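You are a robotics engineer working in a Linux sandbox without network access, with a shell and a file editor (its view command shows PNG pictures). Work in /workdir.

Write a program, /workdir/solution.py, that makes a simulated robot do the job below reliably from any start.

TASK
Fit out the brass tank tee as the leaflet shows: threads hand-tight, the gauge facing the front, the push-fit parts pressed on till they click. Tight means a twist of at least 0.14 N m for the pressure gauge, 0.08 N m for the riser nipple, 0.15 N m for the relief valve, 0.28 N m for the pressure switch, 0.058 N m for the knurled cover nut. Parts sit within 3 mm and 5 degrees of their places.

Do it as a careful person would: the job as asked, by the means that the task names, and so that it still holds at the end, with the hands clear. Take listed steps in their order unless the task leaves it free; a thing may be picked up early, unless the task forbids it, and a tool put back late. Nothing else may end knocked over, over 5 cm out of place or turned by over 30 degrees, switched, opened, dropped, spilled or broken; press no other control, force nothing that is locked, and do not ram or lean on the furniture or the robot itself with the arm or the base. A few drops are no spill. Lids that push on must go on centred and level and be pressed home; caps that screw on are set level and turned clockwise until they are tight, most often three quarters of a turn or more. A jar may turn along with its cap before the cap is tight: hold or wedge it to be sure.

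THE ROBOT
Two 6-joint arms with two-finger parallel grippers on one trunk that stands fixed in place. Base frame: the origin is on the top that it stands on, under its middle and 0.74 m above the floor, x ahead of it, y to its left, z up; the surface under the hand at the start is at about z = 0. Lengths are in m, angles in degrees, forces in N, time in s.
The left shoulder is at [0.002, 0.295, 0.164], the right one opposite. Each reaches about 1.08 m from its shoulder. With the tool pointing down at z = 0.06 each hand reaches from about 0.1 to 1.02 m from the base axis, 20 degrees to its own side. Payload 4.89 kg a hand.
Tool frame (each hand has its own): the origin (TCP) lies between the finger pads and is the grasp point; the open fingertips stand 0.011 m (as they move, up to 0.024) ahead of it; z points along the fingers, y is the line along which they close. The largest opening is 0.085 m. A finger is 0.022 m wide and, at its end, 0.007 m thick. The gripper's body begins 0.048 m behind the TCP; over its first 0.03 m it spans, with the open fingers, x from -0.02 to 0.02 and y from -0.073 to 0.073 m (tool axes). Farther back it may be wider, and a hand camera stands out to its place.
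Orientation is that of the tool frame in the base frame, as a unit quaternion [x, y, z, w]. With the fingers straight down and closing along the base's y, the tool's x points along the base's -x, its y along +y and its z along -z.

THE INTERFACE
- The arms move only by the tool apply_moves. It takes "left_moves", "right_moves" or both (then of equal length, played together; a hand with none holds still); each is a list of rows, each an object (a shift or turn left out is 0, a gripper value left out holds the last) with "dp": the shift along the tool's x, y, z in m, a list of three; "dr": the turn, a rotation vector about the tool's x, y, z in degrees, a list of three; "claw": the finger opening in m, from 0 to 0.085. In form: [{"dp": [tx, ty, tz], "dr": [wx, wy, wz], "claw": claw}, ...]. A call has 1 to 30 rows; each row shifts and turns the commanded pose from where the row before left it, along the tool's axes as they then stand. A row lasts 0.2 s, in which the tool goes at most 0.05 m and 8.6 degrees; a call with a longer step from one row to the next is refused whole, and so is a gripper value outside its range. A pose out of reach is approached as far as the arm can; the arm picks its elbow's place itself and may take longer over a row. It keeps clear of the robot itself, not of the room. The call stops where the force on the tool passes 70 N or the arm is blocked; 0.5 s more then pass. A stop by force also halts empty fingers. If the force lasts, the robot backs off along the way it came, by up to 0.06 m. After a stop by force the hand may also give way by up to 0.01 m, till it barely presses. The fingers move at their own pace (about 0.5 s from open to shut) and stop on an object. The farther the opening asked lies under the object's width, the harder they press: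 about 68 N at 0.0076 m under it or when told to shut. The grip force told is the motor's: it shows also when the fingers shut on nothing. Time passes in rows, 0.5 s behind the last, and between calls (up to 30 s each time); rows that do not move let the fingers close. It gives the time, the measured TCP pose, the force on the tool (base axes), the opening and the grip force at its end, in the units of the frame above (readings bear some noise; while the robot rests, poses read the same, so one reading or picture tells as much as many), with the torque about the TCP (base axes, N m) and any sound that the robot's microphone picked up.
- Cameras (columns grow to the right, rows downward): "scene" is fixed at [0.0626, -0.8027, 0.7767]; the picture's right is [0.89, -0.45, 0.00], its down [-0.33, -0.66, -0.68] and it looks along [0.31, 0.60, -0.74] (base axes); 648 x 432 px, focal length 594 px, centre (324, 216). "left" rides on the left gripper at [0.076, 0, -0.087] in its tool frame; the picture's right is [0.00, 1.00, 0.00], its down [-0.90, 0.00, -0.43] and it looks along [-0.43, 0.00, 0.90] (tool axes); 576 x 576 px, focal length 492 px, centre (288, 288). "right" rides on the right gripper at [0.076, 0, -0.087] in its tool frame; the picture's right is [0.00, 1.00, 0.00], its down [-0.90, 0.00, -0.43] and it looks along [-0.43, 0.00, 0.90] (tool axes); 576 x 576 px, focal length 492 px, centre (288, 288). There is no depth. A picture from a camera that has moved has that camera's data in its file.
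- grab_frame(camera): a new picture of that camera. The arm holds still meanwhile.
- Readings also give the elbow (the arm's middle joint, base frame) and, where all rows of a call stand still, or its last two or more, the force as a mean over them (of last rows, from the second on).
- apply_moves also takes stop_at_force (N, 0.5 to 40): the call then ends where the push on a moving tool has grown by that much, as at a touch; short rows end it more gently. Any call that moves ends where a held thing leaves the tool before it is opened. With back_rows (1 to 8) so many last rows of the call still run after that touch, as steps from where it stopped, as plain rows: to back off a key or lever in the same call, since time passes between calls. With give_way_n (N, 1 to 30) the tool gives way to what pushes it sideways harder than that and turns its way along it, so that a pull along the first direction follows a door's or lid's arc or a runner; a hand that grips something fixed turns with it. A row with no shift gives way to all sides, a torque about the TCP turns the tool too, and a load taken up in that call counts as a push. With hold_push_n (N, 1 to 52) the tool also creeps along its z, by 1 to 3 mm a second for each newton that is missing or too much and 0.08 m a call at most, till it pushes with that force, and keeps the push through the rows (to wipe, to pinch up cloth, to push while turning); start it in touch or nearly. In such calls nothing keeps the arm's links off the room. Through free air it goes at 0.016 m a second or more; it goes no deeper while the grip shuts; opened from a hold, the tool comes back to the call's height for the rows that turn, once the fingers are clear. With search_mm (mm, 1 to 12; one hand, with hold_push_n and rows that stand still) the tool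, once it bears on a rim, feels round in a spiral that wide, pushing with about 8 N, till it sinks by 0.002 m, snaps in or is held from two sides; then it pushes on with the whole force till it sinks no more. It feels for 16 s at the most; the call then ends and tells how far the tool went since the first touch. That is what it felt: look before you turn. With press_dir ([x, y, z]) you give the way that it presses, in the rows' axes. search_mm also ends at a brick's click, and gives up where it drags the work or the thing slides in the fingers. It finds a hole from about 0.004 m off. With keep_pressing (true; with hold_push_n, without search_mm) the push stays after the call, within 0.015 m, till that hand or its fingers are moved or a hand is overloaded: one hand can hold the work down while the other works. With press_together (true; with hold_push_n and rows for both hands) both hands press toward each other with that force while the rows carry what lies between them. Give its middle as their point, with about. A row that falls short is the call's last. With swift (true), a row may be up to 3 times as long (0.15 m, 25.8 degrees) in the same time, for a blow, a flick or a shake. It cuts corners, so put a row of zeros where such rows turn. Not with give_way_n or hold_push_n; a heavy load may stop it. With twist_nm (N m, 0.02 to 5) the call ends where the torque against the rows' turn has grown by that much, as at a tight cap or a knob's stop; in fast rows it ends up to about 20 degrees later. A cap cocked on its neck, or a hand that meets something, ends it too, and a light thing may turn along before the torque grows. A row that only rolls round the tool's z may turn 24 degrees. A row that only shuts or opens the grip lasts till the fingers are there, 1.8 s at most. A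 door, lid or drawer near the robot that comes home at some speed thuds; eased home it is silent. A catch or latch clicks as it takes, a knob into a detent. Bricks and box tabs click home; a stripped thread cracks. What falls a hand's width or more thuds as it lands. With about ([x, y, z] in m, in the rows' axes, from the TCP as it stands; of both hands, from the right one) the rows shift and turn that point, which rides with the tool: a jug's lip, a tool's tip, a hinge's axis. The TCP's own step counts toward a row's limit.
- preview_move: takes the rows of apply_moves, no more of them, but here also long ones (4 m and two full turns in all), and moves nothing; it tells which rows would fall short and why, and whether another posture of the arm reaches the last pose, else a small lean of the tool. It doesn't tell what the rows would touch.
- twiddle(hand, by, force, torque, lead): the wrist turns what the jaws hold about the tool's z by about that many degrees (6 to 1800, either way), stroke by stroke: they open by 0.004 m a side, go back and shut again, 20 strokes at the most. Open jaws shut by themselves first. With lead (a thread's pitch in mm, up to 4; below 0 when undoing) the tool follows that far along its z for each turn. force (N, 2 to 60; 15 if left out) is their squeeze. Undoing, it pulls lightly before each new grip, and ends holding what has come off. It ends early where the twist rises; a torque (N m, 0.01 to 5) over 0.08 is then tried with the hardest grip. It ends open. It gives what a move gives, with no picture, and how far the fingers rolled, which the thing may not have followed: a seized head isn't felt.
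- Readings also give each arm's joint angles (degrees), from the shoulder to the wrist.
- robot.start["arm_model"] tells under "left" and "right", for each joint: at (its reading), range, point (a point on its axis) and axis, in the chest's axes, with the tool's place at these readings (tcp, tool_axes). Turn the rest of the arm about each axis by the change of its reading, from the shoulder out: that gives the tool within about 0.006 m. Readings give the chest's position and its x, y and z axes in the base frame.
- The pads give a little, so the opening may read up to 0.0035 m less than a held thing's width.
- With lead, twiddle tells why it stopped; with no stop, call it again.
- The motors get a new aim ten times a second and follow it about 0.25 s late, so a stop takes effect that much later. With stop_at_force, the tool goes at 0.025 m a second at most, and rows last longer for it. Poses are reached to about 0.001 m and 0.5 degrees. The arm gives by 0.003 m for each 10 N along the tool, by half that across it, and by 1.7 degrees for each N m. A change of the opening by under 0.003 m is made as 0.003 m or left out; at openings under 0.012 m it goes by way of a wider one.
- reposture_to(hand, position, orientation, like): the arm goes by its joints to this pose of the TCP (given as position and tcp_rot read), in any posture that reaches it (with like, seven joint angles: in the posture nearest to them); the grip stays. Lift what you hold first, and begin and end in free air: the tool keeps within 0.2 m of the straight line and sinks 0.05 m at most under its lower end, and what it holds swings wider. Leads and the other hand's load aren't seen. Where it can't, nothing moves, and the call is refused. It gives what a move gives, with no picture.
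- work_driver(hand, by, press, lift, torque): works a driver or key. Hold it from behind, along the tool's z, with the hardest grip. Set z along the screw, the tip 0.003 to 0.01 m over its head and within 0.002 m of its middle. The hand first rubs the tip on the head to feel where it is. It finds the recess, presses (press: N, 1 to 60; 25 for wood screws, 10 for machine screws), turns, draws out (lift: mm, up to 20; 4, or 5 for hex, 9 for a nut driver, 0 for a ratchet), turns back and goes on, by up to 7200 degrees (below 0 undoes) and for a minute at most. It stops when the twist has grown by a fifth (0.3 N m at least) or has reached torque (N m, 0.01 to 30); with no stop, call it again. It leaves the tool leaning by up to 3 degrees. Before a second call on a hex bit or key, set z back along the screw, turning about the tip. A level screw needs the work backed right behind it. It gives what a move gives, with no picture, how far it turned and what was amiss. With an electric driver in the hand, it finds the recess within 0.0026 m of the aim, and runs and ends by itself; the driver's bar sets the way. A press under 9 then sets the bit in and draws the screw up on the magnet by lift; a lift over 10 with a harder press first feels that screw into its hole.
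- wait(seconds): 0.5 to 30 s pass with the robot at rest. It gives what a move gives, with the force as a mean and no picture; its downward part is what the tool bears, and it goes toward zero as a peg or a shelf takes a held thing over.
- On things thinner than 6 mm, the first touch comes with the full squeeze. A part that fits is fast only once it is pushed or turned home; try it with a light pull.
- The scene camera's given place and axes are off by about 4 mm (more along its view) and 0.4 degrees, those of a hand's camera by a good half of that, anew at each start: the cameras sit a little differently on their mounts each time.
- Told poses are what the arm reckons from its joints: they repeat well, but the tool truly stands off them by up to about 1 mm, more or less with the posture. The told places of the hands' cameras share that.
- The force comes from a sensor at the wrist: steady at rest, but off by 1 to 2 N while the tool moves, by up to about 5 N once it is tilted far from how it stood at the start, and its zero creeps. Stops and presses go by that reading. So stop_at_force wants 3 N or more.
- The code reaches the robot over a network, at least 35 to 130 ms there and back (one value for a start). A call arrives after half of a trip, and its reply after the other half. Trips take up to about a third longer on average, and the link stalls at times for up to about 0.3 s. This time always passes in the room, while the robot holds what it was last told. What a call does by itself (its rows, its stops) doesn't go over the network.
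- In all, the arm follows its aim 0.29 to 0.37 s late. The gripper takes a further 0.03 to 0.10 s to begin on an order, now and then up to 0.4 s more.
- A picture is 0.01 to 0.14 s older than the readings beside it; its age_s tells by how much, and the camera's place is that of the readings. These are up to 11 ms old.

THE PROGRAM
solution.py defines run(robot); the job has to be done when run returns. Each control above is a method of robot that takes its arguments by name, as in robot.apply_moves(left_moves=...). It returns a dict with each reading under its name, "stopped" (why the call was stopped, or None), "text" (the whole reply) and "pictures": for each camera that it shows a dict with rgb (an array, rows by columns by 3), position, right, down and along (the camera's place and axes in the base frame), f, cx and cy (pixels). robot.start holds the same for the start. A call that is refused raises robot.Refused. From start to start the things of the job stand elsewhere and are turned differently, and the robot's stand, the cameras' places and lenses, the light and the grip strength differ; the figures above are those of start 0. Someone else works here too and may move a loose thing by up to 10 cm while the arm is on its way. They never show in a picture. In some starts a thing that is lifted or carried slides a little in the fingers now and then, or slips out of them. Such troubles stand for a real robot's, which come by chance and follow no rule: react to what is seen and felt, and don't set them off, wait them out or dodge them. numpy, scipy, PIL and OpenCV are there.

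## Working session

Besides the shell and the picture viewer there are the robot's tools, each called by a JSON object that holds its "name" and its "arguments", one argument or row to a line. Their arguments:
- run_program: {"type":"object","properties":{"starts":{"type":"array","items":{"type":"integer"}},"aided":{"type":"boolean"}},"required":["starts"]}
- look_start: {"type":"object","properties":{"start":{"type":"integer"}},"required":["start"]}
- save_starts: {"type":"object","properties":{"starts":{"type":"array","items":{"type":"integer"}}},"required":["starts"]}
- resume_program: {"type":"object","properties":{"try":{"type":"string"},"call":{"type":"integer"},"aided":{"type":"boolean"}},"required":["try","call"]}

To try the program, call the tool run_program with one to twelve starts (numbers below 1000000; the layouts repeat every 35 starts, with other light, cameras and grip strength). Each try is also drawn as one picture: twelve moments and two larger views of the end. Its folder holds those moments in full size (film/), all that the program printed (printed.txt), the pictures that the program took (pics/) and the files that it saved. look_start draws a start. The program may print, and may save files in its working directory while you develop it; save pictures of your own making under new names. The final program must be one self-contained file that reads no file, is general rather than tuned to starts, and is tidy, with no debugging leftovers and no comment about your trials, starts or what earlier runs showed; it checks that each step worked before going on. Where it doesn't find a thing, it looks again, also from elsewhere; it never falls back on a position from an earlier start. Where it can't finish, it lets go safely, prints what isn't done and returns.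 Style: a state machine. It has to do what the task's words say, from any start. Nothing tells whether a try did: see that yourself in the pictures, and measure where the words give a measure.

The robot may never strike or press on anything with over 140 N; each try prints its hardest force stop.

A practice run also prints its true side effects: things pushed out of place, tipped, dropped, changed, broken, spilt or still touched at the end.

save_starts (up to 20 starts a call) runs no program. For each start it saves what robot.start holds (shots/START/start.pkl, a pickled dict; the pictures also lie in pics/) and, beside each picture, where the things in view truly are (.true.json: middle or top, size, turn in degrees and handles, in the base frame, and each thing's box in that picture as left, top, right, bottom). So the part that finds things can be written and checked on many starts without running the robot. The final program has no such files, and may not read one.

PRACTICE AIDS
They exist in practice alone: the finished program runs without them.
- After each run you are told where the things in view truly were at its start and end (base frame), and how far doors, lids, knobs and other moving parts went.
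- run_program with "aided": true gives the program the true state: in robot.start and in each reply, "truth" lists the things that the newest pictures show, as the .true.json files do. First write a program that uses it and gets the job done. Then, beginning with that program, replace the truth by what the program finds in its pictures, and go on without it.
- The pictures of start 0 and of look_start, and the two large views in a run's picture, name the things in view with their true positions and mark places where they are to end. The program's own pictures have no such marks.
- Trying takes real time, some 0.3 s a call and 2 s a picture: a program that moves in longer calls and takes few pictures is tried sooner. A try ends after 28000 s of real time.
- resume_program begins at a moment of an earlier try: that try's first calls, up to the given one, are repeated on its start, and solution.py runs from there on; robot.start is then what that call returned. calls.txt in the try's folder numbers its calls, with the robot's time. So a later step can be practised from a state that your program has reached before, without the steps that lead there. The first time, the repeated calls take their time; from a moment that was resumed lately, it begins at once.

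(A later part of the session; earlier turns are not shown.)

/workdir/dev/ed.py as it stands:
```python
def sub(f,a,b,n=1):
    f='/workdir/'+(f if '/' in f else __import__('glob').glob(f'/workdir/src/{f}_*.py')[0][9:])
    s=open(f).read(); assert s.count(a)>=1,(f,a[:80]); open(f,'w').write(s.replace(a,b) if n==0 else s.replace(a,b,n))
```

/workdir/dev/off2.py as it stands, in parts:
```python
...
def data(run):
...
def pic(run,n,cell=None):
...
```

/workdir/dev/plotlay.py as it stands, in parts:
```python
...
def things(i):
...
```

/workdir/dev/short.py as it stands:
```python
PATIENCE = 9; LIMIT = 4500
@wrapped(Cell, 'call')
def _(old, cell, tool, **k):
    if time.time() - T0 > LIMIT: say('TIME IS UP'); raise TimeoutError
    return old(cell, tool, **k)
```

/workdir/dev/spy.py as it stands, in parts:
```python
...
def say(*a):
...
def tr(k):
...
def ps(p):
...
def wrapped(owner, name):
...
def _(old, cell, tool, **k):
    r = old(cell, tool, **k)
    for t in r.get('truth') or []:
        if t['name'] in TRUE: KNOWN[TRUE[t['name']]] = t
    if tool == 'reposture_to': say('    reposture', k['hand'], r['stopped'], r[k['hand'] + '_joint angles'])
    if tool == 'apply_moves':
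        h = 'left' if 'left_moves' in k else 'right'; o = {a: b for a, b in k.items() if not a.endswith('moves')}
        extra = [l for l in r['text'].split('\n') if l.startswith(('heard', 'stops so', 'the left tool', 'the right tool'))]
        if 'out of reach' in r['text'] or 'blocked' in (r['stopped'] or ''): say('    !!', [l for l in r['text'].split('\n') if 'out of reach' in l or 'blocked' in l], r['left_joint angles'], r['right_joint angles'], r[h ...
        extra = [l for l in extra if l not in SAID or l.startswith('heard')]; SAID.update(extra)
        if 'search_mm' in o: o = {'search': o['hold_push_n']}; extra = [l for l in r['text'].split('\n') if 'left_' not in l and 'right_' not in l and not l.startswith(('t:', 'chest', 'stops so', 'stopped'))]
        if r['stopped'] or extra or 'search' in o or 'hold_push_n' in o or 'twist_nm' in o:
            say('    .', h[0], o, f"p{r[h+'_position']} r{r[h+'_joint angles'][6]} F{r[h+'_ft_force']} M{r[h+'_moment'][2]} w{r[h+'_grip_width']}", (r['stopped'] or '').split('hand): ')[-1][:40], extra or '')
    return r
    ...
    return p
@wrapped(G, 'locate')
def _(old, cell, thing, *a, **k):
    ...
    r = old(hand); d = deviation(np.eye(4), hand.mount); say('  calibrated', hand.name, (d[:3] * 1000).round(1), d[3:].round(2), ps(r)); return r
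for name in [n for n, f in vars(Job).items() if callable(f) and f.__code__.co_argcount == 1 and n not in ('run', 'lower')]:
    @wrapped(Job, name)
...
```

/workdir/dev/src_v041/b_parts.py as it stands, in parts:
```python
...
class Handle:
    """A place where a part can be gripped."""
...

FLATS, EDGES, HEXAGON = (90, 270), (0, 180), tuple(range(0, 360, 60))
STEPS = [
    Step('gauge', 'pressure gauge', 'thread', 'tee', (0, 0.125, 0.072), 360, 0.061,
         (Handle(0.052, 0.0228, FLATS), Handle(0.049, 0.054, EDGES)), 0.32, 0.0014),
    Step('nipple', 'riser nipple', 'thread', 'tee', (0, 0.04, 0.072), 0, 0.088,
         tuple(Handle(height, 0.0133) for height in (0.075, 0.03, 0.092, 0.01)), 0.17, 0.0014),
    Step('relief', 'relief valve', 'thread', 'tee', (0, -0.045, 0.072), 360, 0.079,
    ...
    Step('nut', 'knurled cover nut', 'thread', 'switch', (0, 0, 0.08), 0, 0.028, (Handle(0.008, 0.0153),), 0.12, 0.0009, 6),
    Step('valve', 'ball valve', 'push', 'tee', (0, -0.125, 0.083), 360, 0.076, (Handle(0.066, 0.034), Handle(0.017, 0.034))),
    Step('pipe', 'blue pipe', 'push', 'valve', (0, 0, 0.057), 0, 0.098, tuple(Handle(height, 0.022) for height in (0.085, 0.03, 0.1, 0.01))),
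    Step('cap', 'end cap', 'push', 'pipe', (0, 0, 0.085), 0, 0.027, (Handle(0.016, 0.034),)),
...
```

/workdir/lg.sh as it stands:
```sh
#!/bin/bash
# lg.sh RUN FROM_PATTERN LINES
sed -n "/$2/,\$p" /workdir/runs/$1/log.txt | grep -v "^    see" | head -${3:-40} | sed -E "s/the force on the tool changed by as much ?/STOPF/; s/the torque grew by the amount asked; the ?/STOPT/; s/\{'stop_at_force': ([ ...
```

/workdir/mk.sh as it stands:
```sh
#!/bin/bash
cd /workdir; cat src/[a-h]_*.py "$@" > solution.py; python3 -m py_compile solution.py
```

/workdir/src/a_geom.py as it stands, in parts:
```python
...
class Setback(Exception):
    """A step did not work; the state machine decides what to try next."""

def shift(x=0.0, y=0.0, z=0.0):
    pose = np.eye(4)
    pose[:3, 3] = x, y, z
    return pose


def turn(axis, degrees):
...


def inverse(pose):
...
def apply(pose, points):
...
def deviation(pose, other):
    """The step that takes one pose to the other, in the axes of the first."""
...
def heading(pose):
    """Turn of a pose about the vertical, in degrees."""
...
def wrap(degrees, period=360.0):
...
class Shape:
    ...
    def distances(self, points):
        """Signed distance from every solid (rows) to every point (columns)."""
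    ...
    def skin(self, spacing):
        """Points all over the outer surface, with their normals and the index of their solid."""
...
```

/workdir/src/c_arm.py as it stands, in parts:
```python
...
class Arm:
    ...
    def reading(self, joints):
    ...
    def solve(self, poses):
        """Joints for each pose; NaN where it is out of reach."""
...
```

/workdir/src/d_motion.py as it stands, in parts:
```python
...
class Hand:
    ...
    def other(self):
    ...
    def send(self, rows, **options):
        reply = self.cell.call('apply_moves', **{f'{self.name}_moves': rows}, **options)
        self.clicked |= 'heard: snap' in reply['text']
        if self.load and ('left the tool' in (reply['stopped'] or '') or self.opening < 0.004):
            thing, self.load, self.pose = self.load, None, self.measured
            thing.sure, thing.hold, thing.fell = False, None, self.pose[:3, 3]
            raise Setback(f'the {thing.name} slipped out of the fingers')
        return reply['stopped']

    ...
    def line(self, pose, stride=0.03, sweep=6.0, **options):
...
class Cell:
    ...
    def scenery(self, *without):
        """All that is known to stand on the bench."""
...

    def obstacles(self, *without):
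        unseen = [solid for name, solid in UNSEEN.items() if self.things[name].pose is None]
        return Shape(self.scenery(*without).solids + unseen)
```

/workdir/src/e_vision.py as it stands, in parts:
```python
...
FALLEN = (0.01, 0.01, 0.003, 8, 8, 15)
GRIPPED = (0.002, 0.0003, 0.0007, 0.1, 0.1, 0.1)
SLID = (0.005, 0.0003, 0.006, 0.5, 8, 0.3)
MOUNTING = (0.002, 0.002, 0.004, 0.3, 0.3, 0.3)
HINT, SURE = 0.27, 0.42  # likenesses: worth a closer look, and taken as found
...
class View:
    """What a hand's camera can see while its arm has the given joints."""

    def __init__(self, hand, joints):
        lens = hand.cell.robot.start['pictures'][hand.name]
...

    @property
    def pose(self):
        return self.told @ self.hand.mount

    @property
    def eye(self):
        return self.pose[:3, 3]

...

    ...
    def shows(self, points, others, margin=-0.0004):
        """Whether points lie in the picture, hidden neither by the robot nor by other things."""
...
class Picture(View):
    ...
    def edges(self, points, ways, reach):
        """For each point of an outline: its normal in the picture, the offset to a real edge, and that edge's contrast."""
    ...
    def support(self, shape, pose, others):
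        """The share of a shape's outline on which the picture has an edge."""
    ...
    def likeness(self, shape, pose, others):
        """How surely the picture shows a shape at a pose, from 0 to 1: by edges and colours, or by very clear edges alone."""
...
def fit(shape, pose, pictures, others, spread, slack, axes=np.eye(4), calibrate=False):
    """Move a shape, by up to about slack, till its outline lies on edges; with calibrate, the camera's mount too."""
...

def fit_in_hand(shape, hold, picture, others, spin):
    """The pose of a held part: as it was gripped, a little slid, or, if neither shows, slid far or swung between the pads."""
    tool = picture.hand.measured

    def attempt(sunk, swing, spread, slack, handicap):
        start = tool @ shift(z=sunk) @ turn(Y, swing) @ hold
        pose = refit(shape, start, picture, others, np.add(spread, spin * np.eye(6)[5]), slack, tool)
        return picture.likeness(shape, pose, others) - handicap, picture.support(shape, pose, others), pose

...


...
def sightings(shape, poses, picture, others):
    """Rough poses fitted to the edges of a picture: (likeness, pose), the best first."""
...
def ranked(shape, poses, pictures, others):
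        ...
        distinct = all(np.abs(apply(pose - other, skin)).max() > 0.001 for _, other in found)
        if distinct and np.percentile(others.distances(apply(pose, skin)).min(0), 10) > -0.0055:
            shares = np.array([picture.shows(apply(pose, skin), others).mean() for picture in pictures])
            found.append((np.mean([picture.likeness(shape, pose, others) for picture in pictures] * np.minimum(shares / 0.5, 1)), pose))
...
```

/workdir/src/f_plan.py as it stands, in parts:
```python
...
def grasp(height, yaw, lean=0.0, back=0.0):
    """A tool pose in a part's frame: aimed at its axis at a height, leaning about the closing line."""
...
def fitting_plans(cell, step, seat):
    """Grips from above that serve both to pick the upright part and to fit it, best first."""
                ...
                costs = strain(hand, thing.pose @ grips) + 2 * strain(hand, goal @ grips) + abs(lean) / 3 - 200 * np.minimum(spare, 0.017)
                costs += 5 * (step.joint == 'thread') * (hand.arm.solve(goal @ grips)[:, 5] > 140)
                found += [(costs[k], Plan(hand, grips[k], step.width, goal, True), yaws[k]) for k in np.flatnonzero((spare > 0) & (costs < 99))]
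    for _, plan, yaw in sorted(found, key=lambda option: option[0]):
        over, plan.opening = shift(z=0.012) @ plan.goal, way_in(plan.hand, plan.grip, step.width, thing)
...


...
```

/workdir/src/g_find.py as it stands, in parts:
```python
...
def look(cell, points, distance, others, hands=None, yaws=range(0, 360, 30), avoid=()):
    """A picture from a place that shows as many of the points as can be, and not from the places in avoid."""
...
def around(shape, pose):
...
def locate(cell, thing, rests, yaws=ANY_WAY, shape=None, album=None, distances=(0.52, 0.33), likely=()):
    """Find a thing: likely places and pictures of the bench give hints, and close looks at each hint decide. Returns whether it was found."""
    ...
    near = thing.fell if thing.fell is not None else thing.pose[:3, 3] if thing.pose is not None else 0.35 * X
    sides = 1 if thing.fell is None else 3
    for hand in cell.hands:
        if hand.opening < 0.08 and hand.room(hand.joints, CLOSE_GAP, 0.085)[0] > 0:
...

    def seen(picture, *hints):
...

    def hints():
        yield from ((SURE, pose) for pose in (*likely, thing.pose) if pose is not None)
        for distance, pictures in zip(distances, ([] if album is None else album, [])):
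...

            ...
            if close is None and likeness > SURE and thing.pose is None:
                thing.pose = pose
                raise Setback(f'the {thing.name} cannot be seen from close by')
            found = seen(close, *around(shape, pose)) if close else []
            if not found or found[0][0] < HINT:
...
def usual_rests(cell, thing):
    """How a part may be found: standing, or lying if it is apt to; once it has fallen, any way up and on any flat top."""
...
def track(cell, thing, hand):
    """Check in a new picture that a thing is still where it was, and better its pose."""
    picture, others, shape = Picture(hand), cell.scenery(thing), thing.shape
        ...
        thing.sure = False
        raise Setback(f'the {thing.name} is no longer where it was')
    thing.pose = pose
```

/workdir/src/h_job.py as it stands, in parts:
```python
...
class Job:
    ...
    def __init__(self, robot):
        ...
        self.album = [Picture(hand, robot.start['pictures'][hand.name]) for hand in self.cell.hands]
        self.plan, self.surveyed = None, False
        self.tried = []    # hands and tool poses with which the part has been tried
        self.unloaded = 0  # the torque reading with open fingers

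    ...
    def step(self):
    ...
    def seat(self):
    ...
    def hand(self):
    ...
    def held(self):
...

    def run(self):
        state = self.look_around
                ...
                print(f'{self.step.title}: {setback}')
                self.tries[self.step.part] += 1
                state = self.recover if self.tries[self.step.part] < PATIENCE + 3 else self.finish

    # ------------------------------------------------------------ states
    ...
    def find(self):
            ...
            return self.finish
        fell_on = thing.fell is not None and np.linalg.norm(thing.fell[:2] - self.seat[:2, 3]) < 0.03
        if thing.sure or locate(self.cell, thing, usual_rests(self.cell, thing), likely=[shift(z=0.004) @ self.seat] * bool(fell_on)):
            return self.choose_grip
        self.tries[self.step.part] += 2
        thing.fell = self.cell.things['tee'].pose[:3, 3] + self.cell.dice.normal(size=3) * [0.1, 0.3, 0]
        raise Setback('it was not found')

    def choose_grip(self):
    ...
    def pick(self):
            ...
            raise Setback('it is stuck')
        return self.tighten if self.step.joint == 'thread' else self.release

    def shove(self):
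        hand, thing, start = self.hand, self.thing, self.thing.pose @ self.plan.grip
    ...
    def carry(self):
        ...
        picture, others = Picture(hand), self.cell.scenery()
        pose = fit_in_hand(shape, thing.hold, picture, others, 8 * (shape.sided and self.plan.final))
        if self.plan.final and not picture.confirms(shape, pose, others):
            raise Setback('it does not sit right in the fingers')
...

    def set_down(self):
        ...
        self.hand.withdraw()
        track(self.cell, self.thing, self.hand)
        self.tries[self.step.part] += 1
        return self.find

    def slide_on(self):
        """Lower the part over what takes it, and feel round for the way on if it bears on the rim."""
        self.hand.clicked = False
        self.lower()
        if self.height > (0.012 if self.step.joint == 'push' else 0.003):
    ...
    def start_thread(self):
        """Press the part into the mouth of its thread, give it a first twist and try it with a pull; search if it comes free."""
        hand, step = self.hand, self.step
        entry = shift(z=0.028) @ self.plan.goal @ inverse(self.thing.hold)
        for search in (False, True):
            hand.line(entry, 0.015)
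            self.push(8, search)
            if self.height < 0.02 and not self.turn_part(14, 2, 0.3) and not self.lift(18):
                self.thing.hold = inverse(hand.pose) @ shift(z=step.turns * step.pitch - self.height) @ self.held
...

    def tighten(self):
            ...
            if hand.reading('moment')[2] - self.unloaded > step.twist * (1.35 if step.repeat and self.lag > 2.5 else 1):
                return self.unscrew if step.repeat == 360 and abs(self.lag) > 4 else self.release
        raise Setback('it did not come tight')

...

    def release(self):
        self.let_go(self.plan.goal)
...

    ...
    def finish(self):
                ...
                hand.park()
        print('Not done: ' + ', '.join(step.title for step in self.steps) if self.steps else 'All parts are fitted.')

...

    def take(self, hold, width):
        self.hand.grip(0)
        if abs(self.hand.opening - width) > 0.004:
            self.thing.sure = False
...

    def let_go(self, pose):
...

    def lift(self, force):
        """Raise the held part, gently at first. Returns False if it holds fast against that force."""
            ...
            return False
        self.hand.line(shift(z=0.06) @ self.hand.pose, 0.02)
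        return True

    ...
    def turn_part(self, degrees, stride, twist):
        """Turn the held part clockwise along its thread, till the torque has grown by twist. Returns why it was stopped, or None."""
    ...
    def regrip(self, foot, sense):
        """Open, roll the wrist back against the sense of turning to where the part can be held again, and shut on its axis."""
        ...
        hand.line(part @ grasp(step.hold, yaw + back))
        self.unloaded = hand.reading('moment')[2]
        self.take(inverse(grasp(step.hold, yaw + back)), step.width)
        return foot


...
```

```bash
cd /workdir/dev; cat > e1.py <<'E'
from ed import sub
sub('a','''def shift(x=0.0''','''class Slip(Setback):
    """A part has left the fingers."""


def shift(x=0.0''')
sub('d',"raise Setback(f'the {thing.name} slipped out","raise Slip(f'the {thing.name} slipped out")
sub('b',"FLATS, EDGES, HEXAGON = (90, 270), (0, 180), tuple(range(0, 360, 60))","FLATS, EDGES, HEXAGON, DODECAGON = (90, 270), (0, 180), tuple(range(0, 360, 60)), tuple(range(15, 360, 30))")
sub('b',"360, 0.076, (Handle(0.066, 0.034), Handle(0.017, 0.034))),","360, 0.076,\n         (Handle(0.066, 0.034, DODECAGON), Handle(0.017, 0.034, DODECAGON))),")
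sub('f','''                costs += 5 * (step.joint == 'thread') * (hand.arm.solve(goal @ grips)[:, 5] > 140)
''','''                costs += 5 * (step.joint == 'thread') * (hand.arm.solve(goal @ grips)[:, 5] > 140)
                costs += 3 * thing.shape.sided * (np.abs(wrap(yaws)) > 110)  # its side is then hidden from the camera
''')
sub('e','''GRIPPED =''','''SEATED = (0.0015, 0.0015, 0.0001, 0.05, 0.05, 8)
GRIPPED =''')
sub('e','''def fit_in_hand(shape, hold, picture, others, spin):
    """The pose of a held part: as it was gripped, a little slid, or, if neither shows, slid far or swung between the pads."""
''','''def fit_heading(shape, pose, picture, others, axes=np.eye(4), spread=SEATED):
    """A pose turned about its own axis to where the most of its outline lies on edges."""
    fits = [fit(shape, pose @ turn(Z, yaw), [picture], others, spread, 0.003, axes) for yaw in range(-48, 49, 8)]
    return max(fits, key=lambda fitted: picture.support(shape, fitted, others) - 0.001 * abs(deviation(pose, fitted)[5]))


def fit_in_hand(shape, hold, picture, others):
    """The pose of a held part: as it was gripped, a little slid, or, if neither shows, slid far or swung between the pads."""
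''')
sub('e',"np.add(spread, spin * np.eye(6)[5]), slack, tool)","spread, slack, tool)")
sub('h','''        pose = fit_in_hand(shape, thing.hold, picture, others, 8 * (shape.sided and self.plan.final))
''','''        pose = fit_in_hand(shape, thing.hold, picture, others)
        if self.plan.final and len(self.step.jaws) > len(HEXAGON):
            pose = fit_heading(shape, pose, picture, others, spread=ROLLED)
''')
sub('e','''MOUNTING =''','''ROLLED = (0.0005, 0.0005, 0.0005, 0.3, 0.3, 8)
MOUNTING =''')
sub('e',"def fit_heading(shape, pose, picture, others, axes=np.eye(4), spread=SEATED):","def fit_heading(shape, pose, picture, others, spread):")
sub('e',"others, spread, 0.003, axes) for yaw in range(-48","others, spread, 0.003) for yaw in range(-48")
sub('e','''        if distinct and np.percentile(others.distances(apply(pose, skin)).min(0), 10) > -0.0055:
''','''        sunk = (others.distances(apply(pose, skin)).min(0) < -0.0055).mean()
        if distinct and sunk < (0.35 if pose[2, 2] > 0.99 else 0.1):  # an upright part may stand in a hole
''')
sub('g','''    sides = 1 if thing.fell is None else 3
''','''    sides, likely = 1 if thing.fell is None else 3, [pose for pose in (*likely, thing.pose) if pose is not None]
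''')
sub('g',"yield from ((SURE, pose) for pose in (*likely, thing.pose) if pose is not None)","yield from ((SURE, pose) for pose in likely)")
sub('g',"found = seen(close, *around(shape, pose)) if close else []","found = seen(close, *likely, *around(shape, pose)) if close else []")
sub('g','''    """Check in a new picture that a thing is still where it was, and better its pose."""''','''    """Check in a new picture that a thing is still where it was, and better its pose. Returns the picture."""''')
sub('g','''    thing.pose = pose
''' if False else '''no longer where it was')
    thing.pose = pose
''','''no longer where it was')
    thing.pose = pose
    return picture
''')
sub('h','''        self.plan, self.surveyed = None, False
''','''        self.plan, self.surveyed, self.fitted = None, False, []
        self.jolted = False  # whether something has fallen near the fitted parts
''')
sub('h','''                self.tries[self.step.part] += 1
                state = self.recover if''','''                self.tries[self.step.part] += 1
                self.jolted |= isinstance(setback, Slip) and self.cell.over_tee(self.thing.fell)
                state = self.recover if''')
sub('d','''    def obstacles(self''','''    def over_tee(self, point):
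        return (np.abs(apply(inverse(self.things['tee'].pose), point)[:2]) < (0.15, 0.27)).all()

    def obstacles(self''')
sub('h','''        fell_on = thing.fell is not None and np.linalg.norm(thing.fell[:2] - self.seat[:2, 3]) < 0.03
        if thing.sure or locate(self.cell, thing, usual_rests(self.cell, thing), likely=[shift(z=0.004) @ self.seat] * bool(fell_on)):
            return self.choose_grip
        self.tries[self.step.part] += 2
        thing.fell = self.cell.things['tee'].pose[:3, 3] + self.cell.dice.normal(size=3) * [0.1, 0.3, 0]
        raise Setback('it was not found')
''','''        if self.step in self.fitted:
            return self.inspect
        fell_on = thing.fell is not None and np.linalg.norm(thing.fell[:2] - self.seat[:2, 3]) < 0.03
        likely = [shift(z=0.004) @ self.seat] * bool(fell_on)
        if not thing.sure and not locate(self.cell, thing, usual_rests(self.cell, thing), likely=likely):
            self.tries[self.step.part] += 2
            thing.fell = self.cell.things['tee'].pose[:3, 3] + self.cell.dice.normal(size=3) * [0.1, 0.3, 0]
            raise Setback('it was not found')
        if not self.jolted:
            return self.choose_grip
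        self.steps[:0] = [step for step in self.fitted if step.repeat and all(other.base != step.part for other in self.fitted)]
        self.jolted = False
        return self.find

    def inspect(self):
        """See from the front whether a fitted part has been knocked round; if so, take hold of it again."""
        thing, others = self.thing, self.cell.scenery(self.thing)
        points = apply(thing.pose, thing.shape.skin(thing.shape.size / 7)[0])
        picture = look(self.cell, points, 0.22, others, yaws=range(-60, 61, 30))
        if picture:
            thing.pose = fit_heading(thing.shape, thing.pose, picture, others, SEATED)
        if self.askew:
            self.plan = next(fitting_plans(self.cell, self.step, self.seat), None)
            if self.plan and self.tries[self.step.part] < 3:
                return self.pick
            print(f'{self.step.title}: it has been knocked round, and is left so')
            self.fitted.remove(self.step)
        return self.go_on
''')
sub('h','''    def run(self):''','''    @property
    def askew(self):
        return bool(self.step.repeat) and abs(wrap(heading(self.thing.pose) - heading(self.seat), self.step.repeat)) > 4.5

    def run(self):''')
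sub('h','''        return self.tighten if self.step.joint == 'thread' else self.release

    def shove''','''        return self.tighten if self.step.joint == 'thread' else self.swivel

    def shove''')
sub('h','''    def release(self):''','''    def swivel(self):
        """Bring a part that is on round to its heading; if it won't turn, pull it off to put it on anew."""
        if self.askew and self.turn_part(wrap(self.lag), 1.5, 0.6) and self.lift(40):
            return self.carry
        return self.release

    def release(self):''')
sub('h','''        track(self.cell, self.thing, self.hand)
        if np.linalg.norm(self.thing.pose[:3, 3] - self.plan.goal[:3, 3]) > 0.004:
            raise Setback('it does not sit in its place')
        self.thing.pose = shift(*self.plan.goal[:3, 3]) @ turn(Z, heading(self.thing.pose))
        self.steps.pop(0)
        self.tried = []
        return self.find if self.steps else self.finish
''','''        thing, foot = self.thing, self.plan.goal[:3, 3]
        picture = track(self.cell, thing, self.hand)
        if self.step.repeat:
            thing.pose = fit_heading(thing.shape, thing.pose, picture, self.cell.scenery(thing), SEATED)
        if np.linalg.norm(thing.pose[:3, 3] - foot) > 0.004:
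            raise Setback('it does not sit in its place')
        thing.pose = shift(*foot) @ turn(Z, heading(thing.pose))
        if self.askew and self.tries[self.step.part] < PATIENCE - 2:
            raise Setback('it faces the wrong way')
        self.fitted += [self.step] * (self.step not in self.fitted)
        return self.go_on

    def go_on(self):
        self.tries[self.steps.pop(0).part], self.tried = 0, []
        return self.find if self.steps else self.finish
''')
sub('h','''        print('Not done: ' + ', '.join(step.title for step in self.steps) if self.steps else 'All parts are fitted.')''',
'''        missing = [step.title for step in STEPS if step not in self.fitted]
        print('Not done: ' + ', '.join(missing) if missing else 'All parts are fitted.')''')
sub('h','''        hand, step = self.hand, self.step
        foot, creeping = self.regrip(self.held[:2, 3], 1), 0
''','''        hand, step, foot, creeping = self.hand, self.step, self.held[:2, 3], 0
        if step not in self.fitted:
            self.regrip(foot, 1)
''')
sub('h',"return self.unscrew if step.repeat == 360 and abs(self.lag) > 4 else self.release","return self.unscrew if step.repeat and abs(self.lag) > 4.5 and step not in self.fitted else self.release")
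sub('h','''        self.unloaded = hand.reading('moment')[2]
        self.take(inverse(grasp(step.hold, yaw + back)), step.width)
        return foot
''','''        self.take(inverse(grasp(step.hold, yaw + back)), step.width)
''')
sub('h','''    def take(self, hold, width):
''','''    def take(self, hold, width):
        self.unloaded = self.hand.reading('moment')[2]
''')
sub('h','''    def lift(self, force):''','''    def lift(self, force, further=0.06):''')
sub('h',"self.hand.line(shift(z=0.06) @ self.hand.pose, 0.02)\n        return True","self.hand.line(shift(z=further) @ self.hand.pose, 0.02)\n        return True")
sub('h',"and not self.lift(18):","and not self.lift(18, 0.005):")
sub('dev/spy.py',"n not in ('run', 'lower')","n not in ('run', 'lower', 'go_on')")
sub('dev/spy.py',"""@wrapped(G, 'locate')""","""@wrapped(G, 'fit_heading')
def _(old, shape, pose, picture, others, spread):
    p = old(shape, pose, picture, others, spread); say('    heading', picture.n, f's{picture.support(shape, p, others):.2f}', ps(p), tr(JOB[0].step.part)); return p
@wrapped(G, 'fit_in_hand')
def _(old, shape, hold, picture, others):
    JOB[0].now = 'find'; p = old(shape, hold, picture, others); JOB[0].now = 'carry'; d = deviation(np.eye(4), inverse(picture.hand.measured) @ p @ inverse(hold))
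    say('    inhand', picture.n, f'L{picture.likeness(shape, p, others):.2f} s{picture.support(shape, p, others):.2f}', (d[:3] * 1000).round(1), d[3:].round(1), ps(p), tr(JOB[0].step.part)); return p
@wrapped(G, 'locate')""")
sub('dev/spy.py',"""        if 'search_mm' in o:""","""        o.pop('press_dir', None)
        if 'twist_nm' in o: o['twist_nm'] = round(o['twist_nm'], 2)
        if 'search_mm' in o:""")
E
python3 e1.py; cat > wrong.py <<'E'

# practice: first fittings are put on askew
PATIENCE = 7; DONE = set()
for name in ('start_thread', 'slide_on'):
    @wrapped(Job, name)
    def _(old, job):
        if job.step.part in WRONG and job.step.part not in DONE:
            DONE.add(job.step.part); goal = job.plan.goal; job.plan.goal = goal @ turn(Z, WRONG[job.step.part])
            job.hand.line(shift(z=0.05) @ job.plan.goal @ inverse(job.thing.hold), 0.01)
            try: return old(job)
            finally: job.plan.goal = goal
        return old(job)
@wrapped(Job, 'release')
def _(old, job):
    if job.step.part in LOOSEN and job.step not in job.fitted:
        job.turn_part(-22, 2, 1.0); job.let_go(job.plan.goal); job.hand.line(shift(z=0.075) @ job.hand.pose, 0.02); job.fitted.append(job.step)
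        return job.go_on
    if job.step.part == 'switch' and job.step not in job.fitted: job.jolted = bool(LOOSEN)
    return old(job)
WRONG, LOOSEN = {}, ()
run0 = run
def run(robot):
    global WRONG, LOOSEN
    if robot.start['pictures']['left']['f'] == F_A: WRONG = {'gauge': 10, 'relief': -10, 'valve': 12}
    else: WRONG, LOOSEN = {'switch': -8, 'valve': -12}, ('gauge', 'relief')
    run0(robot)
E
python3 - <<'E'
from off2 import *
open('wrong.py','a').write(f"F_A = {data('044_start350')['start']['pictures']['left']['f']!r}\n")
print(data('044_start357')['start']['pictures']['left']['f'],data('044_start350')['start']['pictures']['left']['f'])
cell,P=pic('044_start44',90); t=cell.things['valve']; O=cell.scenery(); p=fit_in_hand(t.shape,t.hold,P,O); p=fit_heading(t.shape,p,P,O,ROLLED); print(heading(p),p[2,:3],P.support(t.shape,p,O))
for n in range(35,80):
    cell,P=pic('044_start44',n); t=cell.things['relief']; O=cell.scenery(t)
    if P.shows(apply(t.pose,t.shape.skin(.01)[0]),O).mean()>.7 and np.linalg.norm(P.eye-t.pose[:3,3])<.35 and P.eye[0]<.3: p=fit_heading(t.shape,t.pose,P,O,SEATED); print(n,P.eye,round(heading(p)),round(P.support(t.shape,p,O),2))
for n in (32,33,34,42,43,44):
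    cell,P=pic('044_start358',n); t=cell.things['nipple']; O=cell.scenery(t); print(n,[(round(l,2),(p[:3,3]*1000).round()) for l,p in sightings(t.shape,[t.pose,shift(z=.0315)@t.pose],P,O)])
E
```

```text
492.0 492.0
11.048809318564945 [ 0.0375 -0.0313  0.9988] 0.7761790476505335
35 [ 0.2874 -0.1125  0.4167] 25 0.73
32 [(np.float64(0.49), array([295., 190.,   6.])), (np.float64(0.12), array([294., 190.,  38.]))]
33 [(np.float64(0.65), array([295., 189.,   6.])), (np.float64(0.55), array([298., 189.,  38.]))]
34 [(np.float64(0.4), array([295., 190.,   6.])), (np.float64(0.12), array([294., 190.,  38.]))]
42 [(np.float64(0.57), array([296., 190.,  38.])), (np.float64(0.45), array([295., 193.,   6.]))]
43 [(np.float64(0.65), array([295., 189.,   6.])), (np.float64(0.31), array([296., 189.,  38.]))]
44 [(np.float64(0.43), array([296., 189.,  38.])), (np.float64(0.35), array([297., 188.,   6.]))]
```

```bash
cd /workdir/dev; sed -i "s/robot.start\['pictures'\]\['left'\]\['f'\] == F_A/next(t for t in robot.start['truth'] if t['name'] == 'pressure gauge')['centre'][1] < 0.15/; /^F_A/d" wrong.py; cat psim.py ps.sh
```

```text
"""Planning-only stand-in: kinematics and truth, no contact, no pictures.  psim.py layouts... | r<seed>..."""
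import sys; sys.argv,ARGS=sys.argv[:1],sys.argv[1:]
from off2 import *
import json, traceback
NAMES={'switch cover':'cover','knurled cover nut':'nut','push-fit ball valve':'valve','push-fit end cap':'cap','leaflet':'leaflet','blue pipe stub':'pipe'}
def layout(i):
    T={}
    for f in glob.glob(f'/workdir/shots/{i}/pics/*.true.json'):
        for t in json.load(open(f))['things']:
            if t['name'] in NAMES: T[NAMES[t['name']]]=t
    p=T['pipe']['centre']; tee=shift(round((p[0]-.411)/.05)*.05+.3165,round((p[1]+.29)/.05)*.05); W={'tee':tee}
    for r,(c,slots) in RACKS.items():
        W[r]=tee@shift(.03,.29 if 'left' in r else -.29)
        for k,s in slots.items(): W[k]=W[r]@s
    for k in('cover','nut','cap'):
        if k in T: W[k]=shift(*T[k]['centre'][:2])@turn(Z,T[k]['yaw']+90)
    t=T.get('leaflet'); W['leaflet']=shift(t['centre'][0]-.007,t['centre'][1]+.004)@turn(Z,t['yaw']+90) if t else tee@shift(.23)
    if 'valve' in T:
        t=T['valve']; rest=min(SHAPES['valve'].rests,key=lambda r:np.linalg.norm(r[2,:3]-[-.25,.97,0])); r=turn(Z,t['yaw']+90-heading(rest))@rest
        W['valve']=shift(*(t['centre'][:2]-apply(r,SHAPES['valve'].middle)[:2]))@r
    return W
def scatter(W,k,rng,rest=None,near=None,gap=.02):
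    others=Shape(ROOM[1:]+[s for n,p in W.items() if n!=k for s in SHAPES[n].placed(p)]); sh=SHAPES[k]
    while True:
        xy=rng.uniform([0,-.7],[.57,.51]) if near is None else near+rng.normal(size=2)*.08
        p=shift(*xy)@turn(Z,rng.uniform(0,360))@(sh.rests[0] if rest is None else rest)
        if others.distances(apply(p,sh.corners)).min()>gap and xy[0]>-.02: W[k]=p; return
class Fake:
    class Refused(Exception): pass
    def __init__(s,i,W):
        s.start=pickle.load(open(f'/workdir/shots/{i}/start.pkl','rb')); s.r={**s.start,'text':'','stopped':None}; s.W=W; s.worst=(1,); s.arms=(999,); s.jump=(0,); s.job=None
        s.A={h:Arm(s.start['arm_model'][h],np.array(s.start['chest position'])) for h in('left','right')}; s.P={}
        for h in s.A:
            s.P[h]=shift(*s.r[h+'_position']); s.P[h][:3,:3]=Rotation.from_quat(s.r[h+'_tcp_rot']).as_matrix()
    def put(s,h):
        old=JOINT_RANGE.copy(); JOINT_RANGE[0]-=8; JOINT_RANGE[1]+=8; q=s.A[h].solve(s.P[h])[0]; JOINT_RANGE[:]=old
        assert not np.isnan(q).any(),'unreachable'
        s.jump=max(s.jump,(round(np.abs(q-s.A[h].joints(s.r[h+'_joint angles'])).max()),s.job and s.job.now)) if s.job and s.job.now!='look_around' else s.jump
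        s.r[h+'_joint angles']=s.A[h].reading(q).tolist(); s.r[h+'_position']=s.P[h][:3,3].tolist(); s.r[h+'_tcp_rot']=Rotation.from_matrix(s.P[h][:3,:3]).as_quat().tolist(); return q
    def reposture_to(s,hand,position,like,orientation):
        s.P[hand]=shift(*position); s.P[hand][:3,:3]=Rotation.from_quat(orientation).as_matrix(); s.put(hand); return dict(s.r)
    def apply_moves(s,**k):
        for h in s.A:
            Q=[]; rows=k.get(h+'_moves') or []
            for r in rows:
                dp,dr=np.array(r.get('dp',[0,0,0.])),np.array(r.get('dr',[0,0,0.]))
                if np.linalg.norm(dp)>.05 or np.linalg.norm(dr)>(24 if np.abs(dr[:2]).max()<1e-3 else 8.6): raise s.Refused(f'long row {dp} {dr}')
                s.P[h]=s.P[h]@shift(*dp)@turn(dr,1); s.r['t']+=.2
                if 'claw' in r: s.r[h+'_grip_width']=r['claw']
                elif r: Q.append(s.put(h))
            if Q and s.job:
                hand=next(x for x in s.job.cell.hands if x.name==h); me=s.job.steps and s.job.step.part
                O=Shape(ROOM+[x for n,p in s.W.items() if not(n==me and s.job.plan) for x in SHAPES[n].placed(p)]); c,r=hand.balls(Q); c,r=c[:,8:],r[8:]
                d=O.distances(c.reshape(-1,3)).min(0).reshape(len(Q),-1)-r
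                c2,r2=hand.other.balls(hand.other.joints); s.arms=min(s.arms,(round((np.linalg.norm(c[:,:,None]-c2[0],axis=3)-r[:,None]-r2).min()*1000),s.job.now,me)) if s.job.now!='look_around' else s.arms
                w=np.unravel_index(d.argmin(),d.shape); s.worst=min(s.worst,(round(d.min(),4),s.job.now,me,h,int(w[1])+8,c[w].round(2).tolist()))
        s.r['t']+=.5; return dict(s.r)
class Pic(View):
    def __init__(s,hand,data=None): super().__init__(hand,hand.joints)
    def likeness(s,*a): return 1
    confirms=likeness
def f_locate(cell,thing,rests,yaws=None,shape=None,album=None,distances=None,likely=()):
    shape=shape or thing.shape; pose=cell.robot.W[thing.name]; pts=apply(pose,shape.skin(shape.size/7)[0])
    close=m.look(cell,pts[pts[:,2]>.004],np.clip(1.15*shape.size,.22,.6),cell.scenery(thing)); thing.pose=pose
    if close is None: raise Setback(f'no look at {thing.name}')
    thing.sure=True; thing.seen=close; return True
m.Picture,m.locate,m.track,m.refit=Pic,f_locate,lambda *a:0,lambda sh,p,*a:p
m.calibrate=lambda hand:hand.cell.things['tee'].pose
LOGS=[]; m.print=lambda t:LOGS.append(t)
class J(Job):
    def take(s,hold,width): s.hand.grip(width); s.thing.hold,s.hand.load=hold,s.thing
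    def let_go(s,pose): super().let_go(pose); s.cell.robot.W[s.step.part]=pose
    def lower(s): s.hand.line(s.plan.goal@inverse(s.thing.hold)); s.hand.clicked=True
    def start_thread(s): s.lower(); s.turn_part(14,2,1); s.regrip(s.held[:2,3],1); s.turn_part(ROLL_END-s.hand.joints[5],8,1); s.regrip(s.held[:2,3],1); s.turn_part(s.lag%(s.step.repeat or 1)+.1,8,1); return s.release
    def shove(s): LOGS.append(f'[{s.step.part} {s.hand.name[0]} shove {(s.plan.goal-s.thing.pose)[:2,3].round(2)}]'); r=super().shove(); s.cell.robot.W[s.step.part]=s.plan.goal; return r
    def pick(s):
        lean=round(np.degrees(np.arccos(-(s.thing.pose@s.plan.grip)[2,2].clip(-1,1))))
        if lean or not s.plan.final: LOGS.append(f"[{s.step.part} {s.hand.name[0]}{'' if s.plan.final else ' move'} {lean}]")
        return super().pick()
    def run(s):
        state=s.look_around; s.slow=(0,)
        while state:
            s.now=state.__name__; t=time.time()
            try: state=state()
            except Setback as e:
                LOGS.append(f'{s.step.part}/{s.now}: {e}'); s.tries[s.step.part]+=1
                if os.environ.get('HALT'): raise
                state=s.recover if s.tries[s.step.part]<m.PATIENCE+3 else s.finish
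            if s.now!='look_around': s.slow=max(s.slow,(round(time.time()-t),s.now))
m.PATIENCE=5
def play(i,W):
    LOGS.clear(); r=Fake(i,W); t=time.time(); r.job=job=J(r); globals()['JOB']=job
    try: job.run()
    except AssertionError as e: LOGS.append(f'{job.now} {job.step.part} {e}')
    out=[l for k,l in enumerate(LOGS) if l not in LOGS[:k] and not l.startswith('All')]
    return f"t{r.r['t']:.0f} cpu{time.time()-t:.0f}"+(f' slow{job.slow}' if job.slow[0]>6 else '')+(f' gap{r.worst}' if r.worst[0]<-.0005 and r.worst[1]!='look_around' else '')+(f' arms{r.arms}' if r.arms[0]<27 else '')+(f' jump{r.jump}' if r.jump[0]>24 else '')+' '+' '.join(out)
def world(a):
    rng=np.random.default_rng(int(a.lstrip('r'))); i=int(a.lstrip('r'))%35; W=layout(i)
    for k in('cover','nut','cap','valve'):
        if k not in W or a[0]=='r': scatter(W,k,rng,SHAPES[k].rests[1] if k=='valve' else None,gap=.04)
    return i,W
if __name__=='__main__':
    for a in ARGS: print(a,play(*world(a)),flush=True)
#!/bin/bash
# ps.sh layouts...   (two at a time)
cd /workdir/dev; printf "%s\n" "$@" | xargs -P2 -n1 python3 psim.py 2>&1 | sort -V | uniq | tail -${N:-36} | sed -E 's/Not done.*/FAIL/; s/np.float64//; s/ for the (left|right) arm//g; s/\[valve . move 30\]//' | cut -c1-${W:-260}
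```

```bash
cd /workdir/dev; sed -i 's/^m.calibrate=/m.fit_in_hand=lambda sh,hold,pic,o:pic.hand.measured@hold\nm.fit_heading=lambda sh,p,*a:p\nm.calibrate=/' psim.py; W=150 timeout 575 ./ps.sh $(seq 0 34) | awk '{ $2="";$3=""; print }' | paste -sd'|' | fold -w 3000
```

```text
Traceback   call last):|TypeError:   an unexpected keyword argument 'spread'|File   86, in run|File   95, in play|File   105, in <module>|File   173, in carry|for   ARGS: print(a,play(*world(a)),flush=True)|pose   pose, picture, others, spread=ROLLED)|try:  |try:  |~~~~~~~^^  |~~~~~^^  |~~~~^^^^^^^^^^^  
```

```bash
cd /workdir/dev; sed -i 's/others, spread=ROLLED)/others, ROLLED)/' ../src/h_job.py; W=150 timeout 575 ./ps.sh $(seq 0 34) | awk '{ $2="";$3=""; print }' | paste -sd'|' | fold -w 3000
```

```text
0   [valve r move 38] [valve r 10]|1   [valve l move 5] [cap l 10]|2   [cover r 20] [valve l move 5]|3   slow(7, 'pick')|4   slow(8, 'pick') [cover r shove [-0.03 0.1 ]] [valve r move 38]|5   [switch r 10] [nut r 30]|6   slow(8, 'carry') [cover r 20] [nut r 10] [valve r move 38]|7   [valve l move 5]|8   [nut r 20]|9   [valve l move 5] [cap l 20]|10   [valve l move 38] [cap r 10]|11  |12   [valve l move 38]|13   [nut r 10] [valve l move 21]|14   [switch r 10] [cover r 20] [valve l move 38] [cap r 10]|15   [valve l move 38]|16   [valve r move 5]|17   [cover r move 20] [valve l move 5]|18   [switch r 10] [nut r 10] [valve r move 38]|19   [valve r 10]|20   slow(18, 'carry') [cap r 10]|21   [valve l move 38]|22   [nut r 20] [valve l move 5]|23   [nut r 10] [cap r 10]|24   [cover r 10] [nut r 20] [valve l move 38] [cap r 20]|25   [nut r 30] [valve l move 5]|26   [cover r 10] [cap r 10]|27   [nut r 10] [cap r 10]|28   [valve l move 60]|29   [valve l move 38]|30   slow(20, 'carry') [cover r 10] [nut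 r 10] [valve l move 11] [cap r 10]|31   [cap r 10]|32   [cap r 10]|33   [valve l move 5]|34  
```

```bash
cd /workdir/dev; python3 - <<'E'
from ed import sub
sub('f',"for yaw, lean in product(handle.jaws or level, range(-180, 180, 10)):","for yaw, lean in product(level if handle.jaws in ((), DODECAGON) else handle.jaws, range(-180, 180, 10)):")
sub('h',"len(self.step.jaws) > len(HEXAGON):","self.step.jaws == DODECAGON:  # it can roll from flat to flat")
E
W=150 timeout 275 ./ps.sh 0 1 2 4 6 13 28 30 | awk '{ $2="";$3=""; print }' | paste -sd'|' | fold -w 3000; cd ..; ./mk.sh dev/spy.py dev/short.py dev/wrong.py
```

```text
0   [valve r 10]|1   [valve l move 0] [cap l 10]|2   [cover r 20] [valve l move 0]|4   slow(8, 'pick') [cover r shove [-0.03 0.1 ]] [valve l move 20]|6   [cover r 20] [nut r 10] [valve r move 10] [valve r 10]|13   slow(58, 'carry') [nut r 10] [valve l move 20] [valve r 10]|28   [valve l move 60]|30   slow(20, 'carry') [cover r 10] [nut r 10] [valve l move 0] [cap r 10]
```

{"name": "run_program", "arguments": {
  "starts": [350,357],
  "aided": true
}}

```text
start 350: the program ran to its end; ended at 1946 s after 549 calls; force stops 1, the hardest at 70 N; side effects: none; picture: runs/045_start350/film.png
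truly, at the start (base frame, m): switch cover middle [0.445, -0.39, 0.026], turned 22.0 degrees; pressure gauge middle [0.266, 0.09, 0.067], turned -90.0 degrees; relief valve middle [0.423, 0.09, 0.067], turned -90.0 degrees; riser nipple middle [0.346, 0.09, 0.057], turned -90.0 degrees; pressure switch middle [0.296, -0.49, 0.064], turned -90.0 degrees; knurled cover nut middle [0.497, -0.492, 0.008], turned -83.0 degrees; push-fit ball valve middle [0.42, 0.299, 0.019], turned 95.0 degrees; blue pipe stub middle [0.411, -0.49, 0.061], turned -90.0 degrees; push-fit end cap middle [0.136, -0.108, 0.016], turned 101.0 degrees; leaflet middle [0.635, -0.249, 0.133], turned -95.0 degrees
truly, at the end (base frame, m): switch cover middle [0.445, -0.39, 0.026], turned 22.0 degrees; pressure gauge middle [0.316, -0.074, 0.113], turned -11.0 degrees; relief valve middle [0.423, 0.09, 0.067], turned -90.0 degrees; riser nipple middle [0.346, 0.09, 0.057], turned -90.0 degrees; pressure switch middle [0.296, -0.49, 0.064], turned -90.0 degrees; knurled cover nut middle [0.497, -0.492, 0.008], turned -83.0 degrees; push-fit ball valve middle [0.42, 0.299, 0.019], turned 95.0 degrees; blue pipe stub middle [0.411, -0.49, 0.061], turned -90.0 degrees; push-fit end cap middle [0.136, -0.108, 0.016], turned 101.0 degrees; leaflet middle [0.635, -0.249, 0.133], turned -95.0 degrees
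pressure gauge: the gauge slipped out of the fingers
pressure gauge: it was not found
pressure gauge: it was not found
Not done: pressure gauge, riser nipple, relief valve, pressure switch, switch cover, knurled cover nut, ball valve, blue pipe, end cap

start 357: the program ran to its end; ended at 1361 s after 591 calls; force stops 0; side effects: none; picture: runs/045_start357/film.png
truly, at the start (base frame, m): switch cover middle [0.41, -0.52, 0.026], turned -149.0 degrees; pressure gauge middle [0.267, 0.24, 0.067], turned -90.0 degrees; relief valve middle [0.423, 0.24, 0.067], turned -90.0 degrees; riser nipple middle [0.346, 0.24, 0.057], turned -90.0 degrees; pressure switch middle [0.296, -0.34, 0.064], turned -90.0 degrees; push-fit ball valve middle [0.543, 0.234, 0.019], turned -96.0 degrees; blue pipe stub middle [0.411, -0.34, 0.061], turned -90.0 degrees; push-fit end cap middle [0.55, 0.16, 0.016], turned -118.0 degrees; leaflet middle [0.602, -0.134, 0.133], turned -84.0 degrees
truly, at the end (base frame, m): switch cover middle [0.316, -0.01, 0.218], turned -91.0 degrees; pressure gauge middle [0.317, 0.075, 0.11], turned -90.0 degrees; relief valve middle [0.313, -0.095, 0.109], turned -90.0 degrees; riser nipple middle [0.316, -0.01, 0.122], turned -135.0 degrees; pressure switch middle [0.316, -0.01, 0.208], turned 89.0 degrees; knurled cover nut middle [0.316, -0.01, 0.252], turned 2.0 degrees; push-fit ball valve middle [0.311, -0.169, 0.124], turned -141.0 degrees; blue pipe stub middle [0.316, -0.175, 0.195], turned -47.0 degrees; push-fit end cap middle [0.316, -0.175, 0.241], turned -117.0 degrees
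All parts are fitted.
```

```bash
cd /workdir; ./lg.sh 045_start350 "^start_thread gauge" 60 170 | awk '!/t0.22 p.* w0.0228 $/ || NR%4==0'
```

```text
start_thread gauge left t=213 real=189 lag-0.2 h49.9 w0.0227
 . l {hold_push_n: 8} p[0.3167,-0.0746,0.137] r-31.7 F[1.1,3.8,7.8] M-0.01 w0.0227 
 . l t0.3 p[0.3168,-0.0747,0.137] r-45.3 F[1.1,4.3,8.1] M0.06 w0.0227 
 . l f18 p[0.3168,-0.0747,0.137] r-45.4 F[0.3,0.5,-0.1] M0.03 w0.0227 STOPF
tighten gauge left t=223 real=199 lag-3.9 h4.2 w0.0227
 . l t0.22 p[0.3167,-0.0745,0.138] r125.5 F[4.8,-1.5,0.3] M0.02 w0.0227 
 . l t0.22 p[0.3154,-0.0749,0.1372] r-95.0 F[3.5,-3.0,0.4] M0.02 w0.0227 
 . l t0.22 p[0.316,-0.0743,0.1369] r-166.1 F[0.8,0.0,-1.8] M-0.04 w0.0227 
 . l t0.22 p[0.3164,-0.0746,0.1365] r-19.6 F[2.3,-3.2,0.6] M0.03 w0.0227 
 . l t0.22 p[0.3166,-0.0747,0.1364] r-51.9 F[2.2,-3.6,0.6] M0.03 w0.0227 
 . l t0.22 p[0.3166,-0.0748,0.1363] r-54.3 F[2.4,-3.0,-0.1] M0.04 w0.0227 
 . l t0.22 p[0.3163,-0.0755,0.136] r-166.0 F[0.1,-5.9,0.6] M0.03 w0.0227 
 . l t0.22 p[0.3161,-0.0745,0.1352] r-165.4 F[-1.0,3.0,-0.1] M0.03 w0.0227 
 . l t0.22 p[0.3167,-0.0753,0.1359] r-19.5 F[2.5,-3.0,0.6] M0.03 w0.0227 
 . l t0.22 p[0.3163,-0.0755,0.1358] r-52.0 F[3.3,-2.8,0.3] M0.06 w0.0227 
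 . l t0.22 p[0.3163,-0.0755,0.1358] r-54.3 F[3.0,-2.9,0.7] M0.02 w0.0227 
 . l t0.22 p[0.3153,-0.0752,0.1352] r-166.1 F[-3.9,2.2,1.6] M0.02 w0.0227 
 . l t0.22 p[0.316,-0.0743,0.1349] r-165.9 F[-1.6,2.6,2.4] M0.05 w0.0227 
 . l t0.22 p[0.3169,-0.0753,0.1349] r-18.7 F[0.2,-0.2,0.6] M0.18 w0.0227 
 . l t0.22 p[0.3168,-0.0754,0.1348] r-31.6 F[0.1,0.0,0.4] M0.06 w0.0227 STOPT
 . l t1.0 p[0.3168,-0.0754,0.1348] r-31.6 F[0.3,0.0,0.5] M0.25 w0.0227 
 . l t1.0 p[0.3168,-0.0754,0.1348] r-31.7 F[0.3,0.0,0.5] M0.55 w0.0227 
unscrew gauge left t=325 real=281 lag9.7 h1.8 w0.0227
 . l t0.48 p[0.3169,-0.0745,0.135] r52.0 F[-1.8,3.5,0.9] M-0.06 w0.0227 
 . l t0.48 p[0.3159,-0.0745,0.1353] r135.9 F[-2.5,4.1,3.2] M-0.03 w0.0227 
 . l t0.48 p[0.3157,-0.0748,0.1354] r165.7 F[-4.9,1.9,3.5] M-0.03 w0.0227 
 . l f25 p[0.3157,-0.0748,0.1354] r165.7 F[-2.6,3.7,0.4] M-0.01 w0.0227 STOPF
 . l t0.48 p[0.3177,-0.075,0.1358] r68.1 F[2.4,3.3,2.7] M-0.03 w0.0227 
 . l t0.48 p[0.3164,-0.0736,0.1363] r151.1 F[-3.7,7.2,4.4] M-0.03 w0.0227 
 . l t0.48 p[0.316,-0.0736,0.1364] r165.7 F[-5.3,10.4,4.5] M-0.03 w0.0227 
 . l f25 p[0.316,-0.0736,0.1364] r165.8 F[-1.6,4.3,0.8] M-0.01 w0.0227 STOPF
 . l t0.48 p[0.3178,-0.0739,0.1365] r68.4 F[1.2,10.8,1.4] M-0.04 w0.0227 
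 . l t0.48 p[0.3153,-0.0731,0.1371] r151.7 F[-7.3,13.2,2.9] M-0.03 w0.0227 
 . l t0.48 p[0.3148,-0.0734,0.1371] r166.3 F[-9.7,11.5,3.3] M-0.02 w0.0227 
 . l f25 p[0.3148,-0.0734,0.1371] r166.4 F[0.2,1.2,0.4] M0.0 w0.0227 STOPF
 . l t0.48 p[0.317,-0.0752,0.1372] r69.7 F[0.1,0.4,0.0] M-0.01 w0.0227 
 . l t0.48 p[0.3164,-0.0743,0.1375] r153.8 F[-1.7,3.6,1.4] M-0.05 w0.0227 
 . l t0.48 p[0.3162,-0.0743,0.1375] r165.7 F[-2.0,3.5,0.8] M-0.03 w0.0227 
 . l f25 p[0.3162,-0.0743,0.1375] r165.7 F[-4.7,7.5,-0.1] M0.02 w0.0227 STOPF
 . l t0.48 p[0.3175,-0.0739,0.1377] r68.3 F[0.5,5.6,1.0] M-0.05 w0.0227 
 . l t0.48 p[0.3154,-0.0738,0.1381] r151.2 F[-5.2,9.9,5.3] M-0.04 w0.0227 
 . l t0.48 p[0.3151,-0.0741,0.1381] r166.2 F[-7.7,7.9,4.4] M-0.05 w0.0227 
 . l {} p[0.3151,-0.0739,0.1596] r166.2 F[-3.3,3.7,-5.2] M-0.03 w0.0227 the force on the tool passed its limit a [stops so far: 1,the hardest at 70 N]
carry gauge left t=449 real=385 lag207.6 h26.6 w0.0227
 . l {} p[0.316,-0.0757,0.1902] r23.5 F[0.4,0.5,0.7] M-0.01 w0.0 the held thing left the tool; the comman 
SETBACK carry the gauge slipped out of the fingers w0.0 true [0.316,-0.074,0.113] y79 t0 z0.075
recover gauge left t=454 real=390 
find gauge left t=457 real=392 
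 NOT FOUND gauge False [316.9 -75.3 76.2] y27.0  true [0.316,-0.074,0.113] y79 t0 z0.075
SETBACK find it was not found None true [0.316,-0.074,0.113] y79 t0 z0.075
recover gauge None t=1264 real=1303 
find gauge None t=1264 real=1303 
 !! ["right hand out of reach,approached as far as the arm can: row 2 (row 2: the arm would meet the robots body; short by 0.015 m and 0.0 degrees)"] [10.0,-30.9,0.0,112.
 NOT FOUND gauge False [316.9 -75.3 76.2] y27.0  true [0.316,-0.074,0.113] y79 t0 z0.075
SETBACK find it was not found None true [0.316,-0.074,0.113] y79 t0 z0.075
recover gauge None t=1934 real=2062 
find gauge None t=1934 real=2062 
finish gauge None t=1934 real=2062 
END {cover: true [0.445,-0.39,0.026] y112 t0 z0.0,gauge: true [0.316,-0.074,0.113] y79 t0 z0.075,relief: true [0.423,0.09,0.067] y0 t0 z0.029,nipple: true [0.346,0.09,0.0
```

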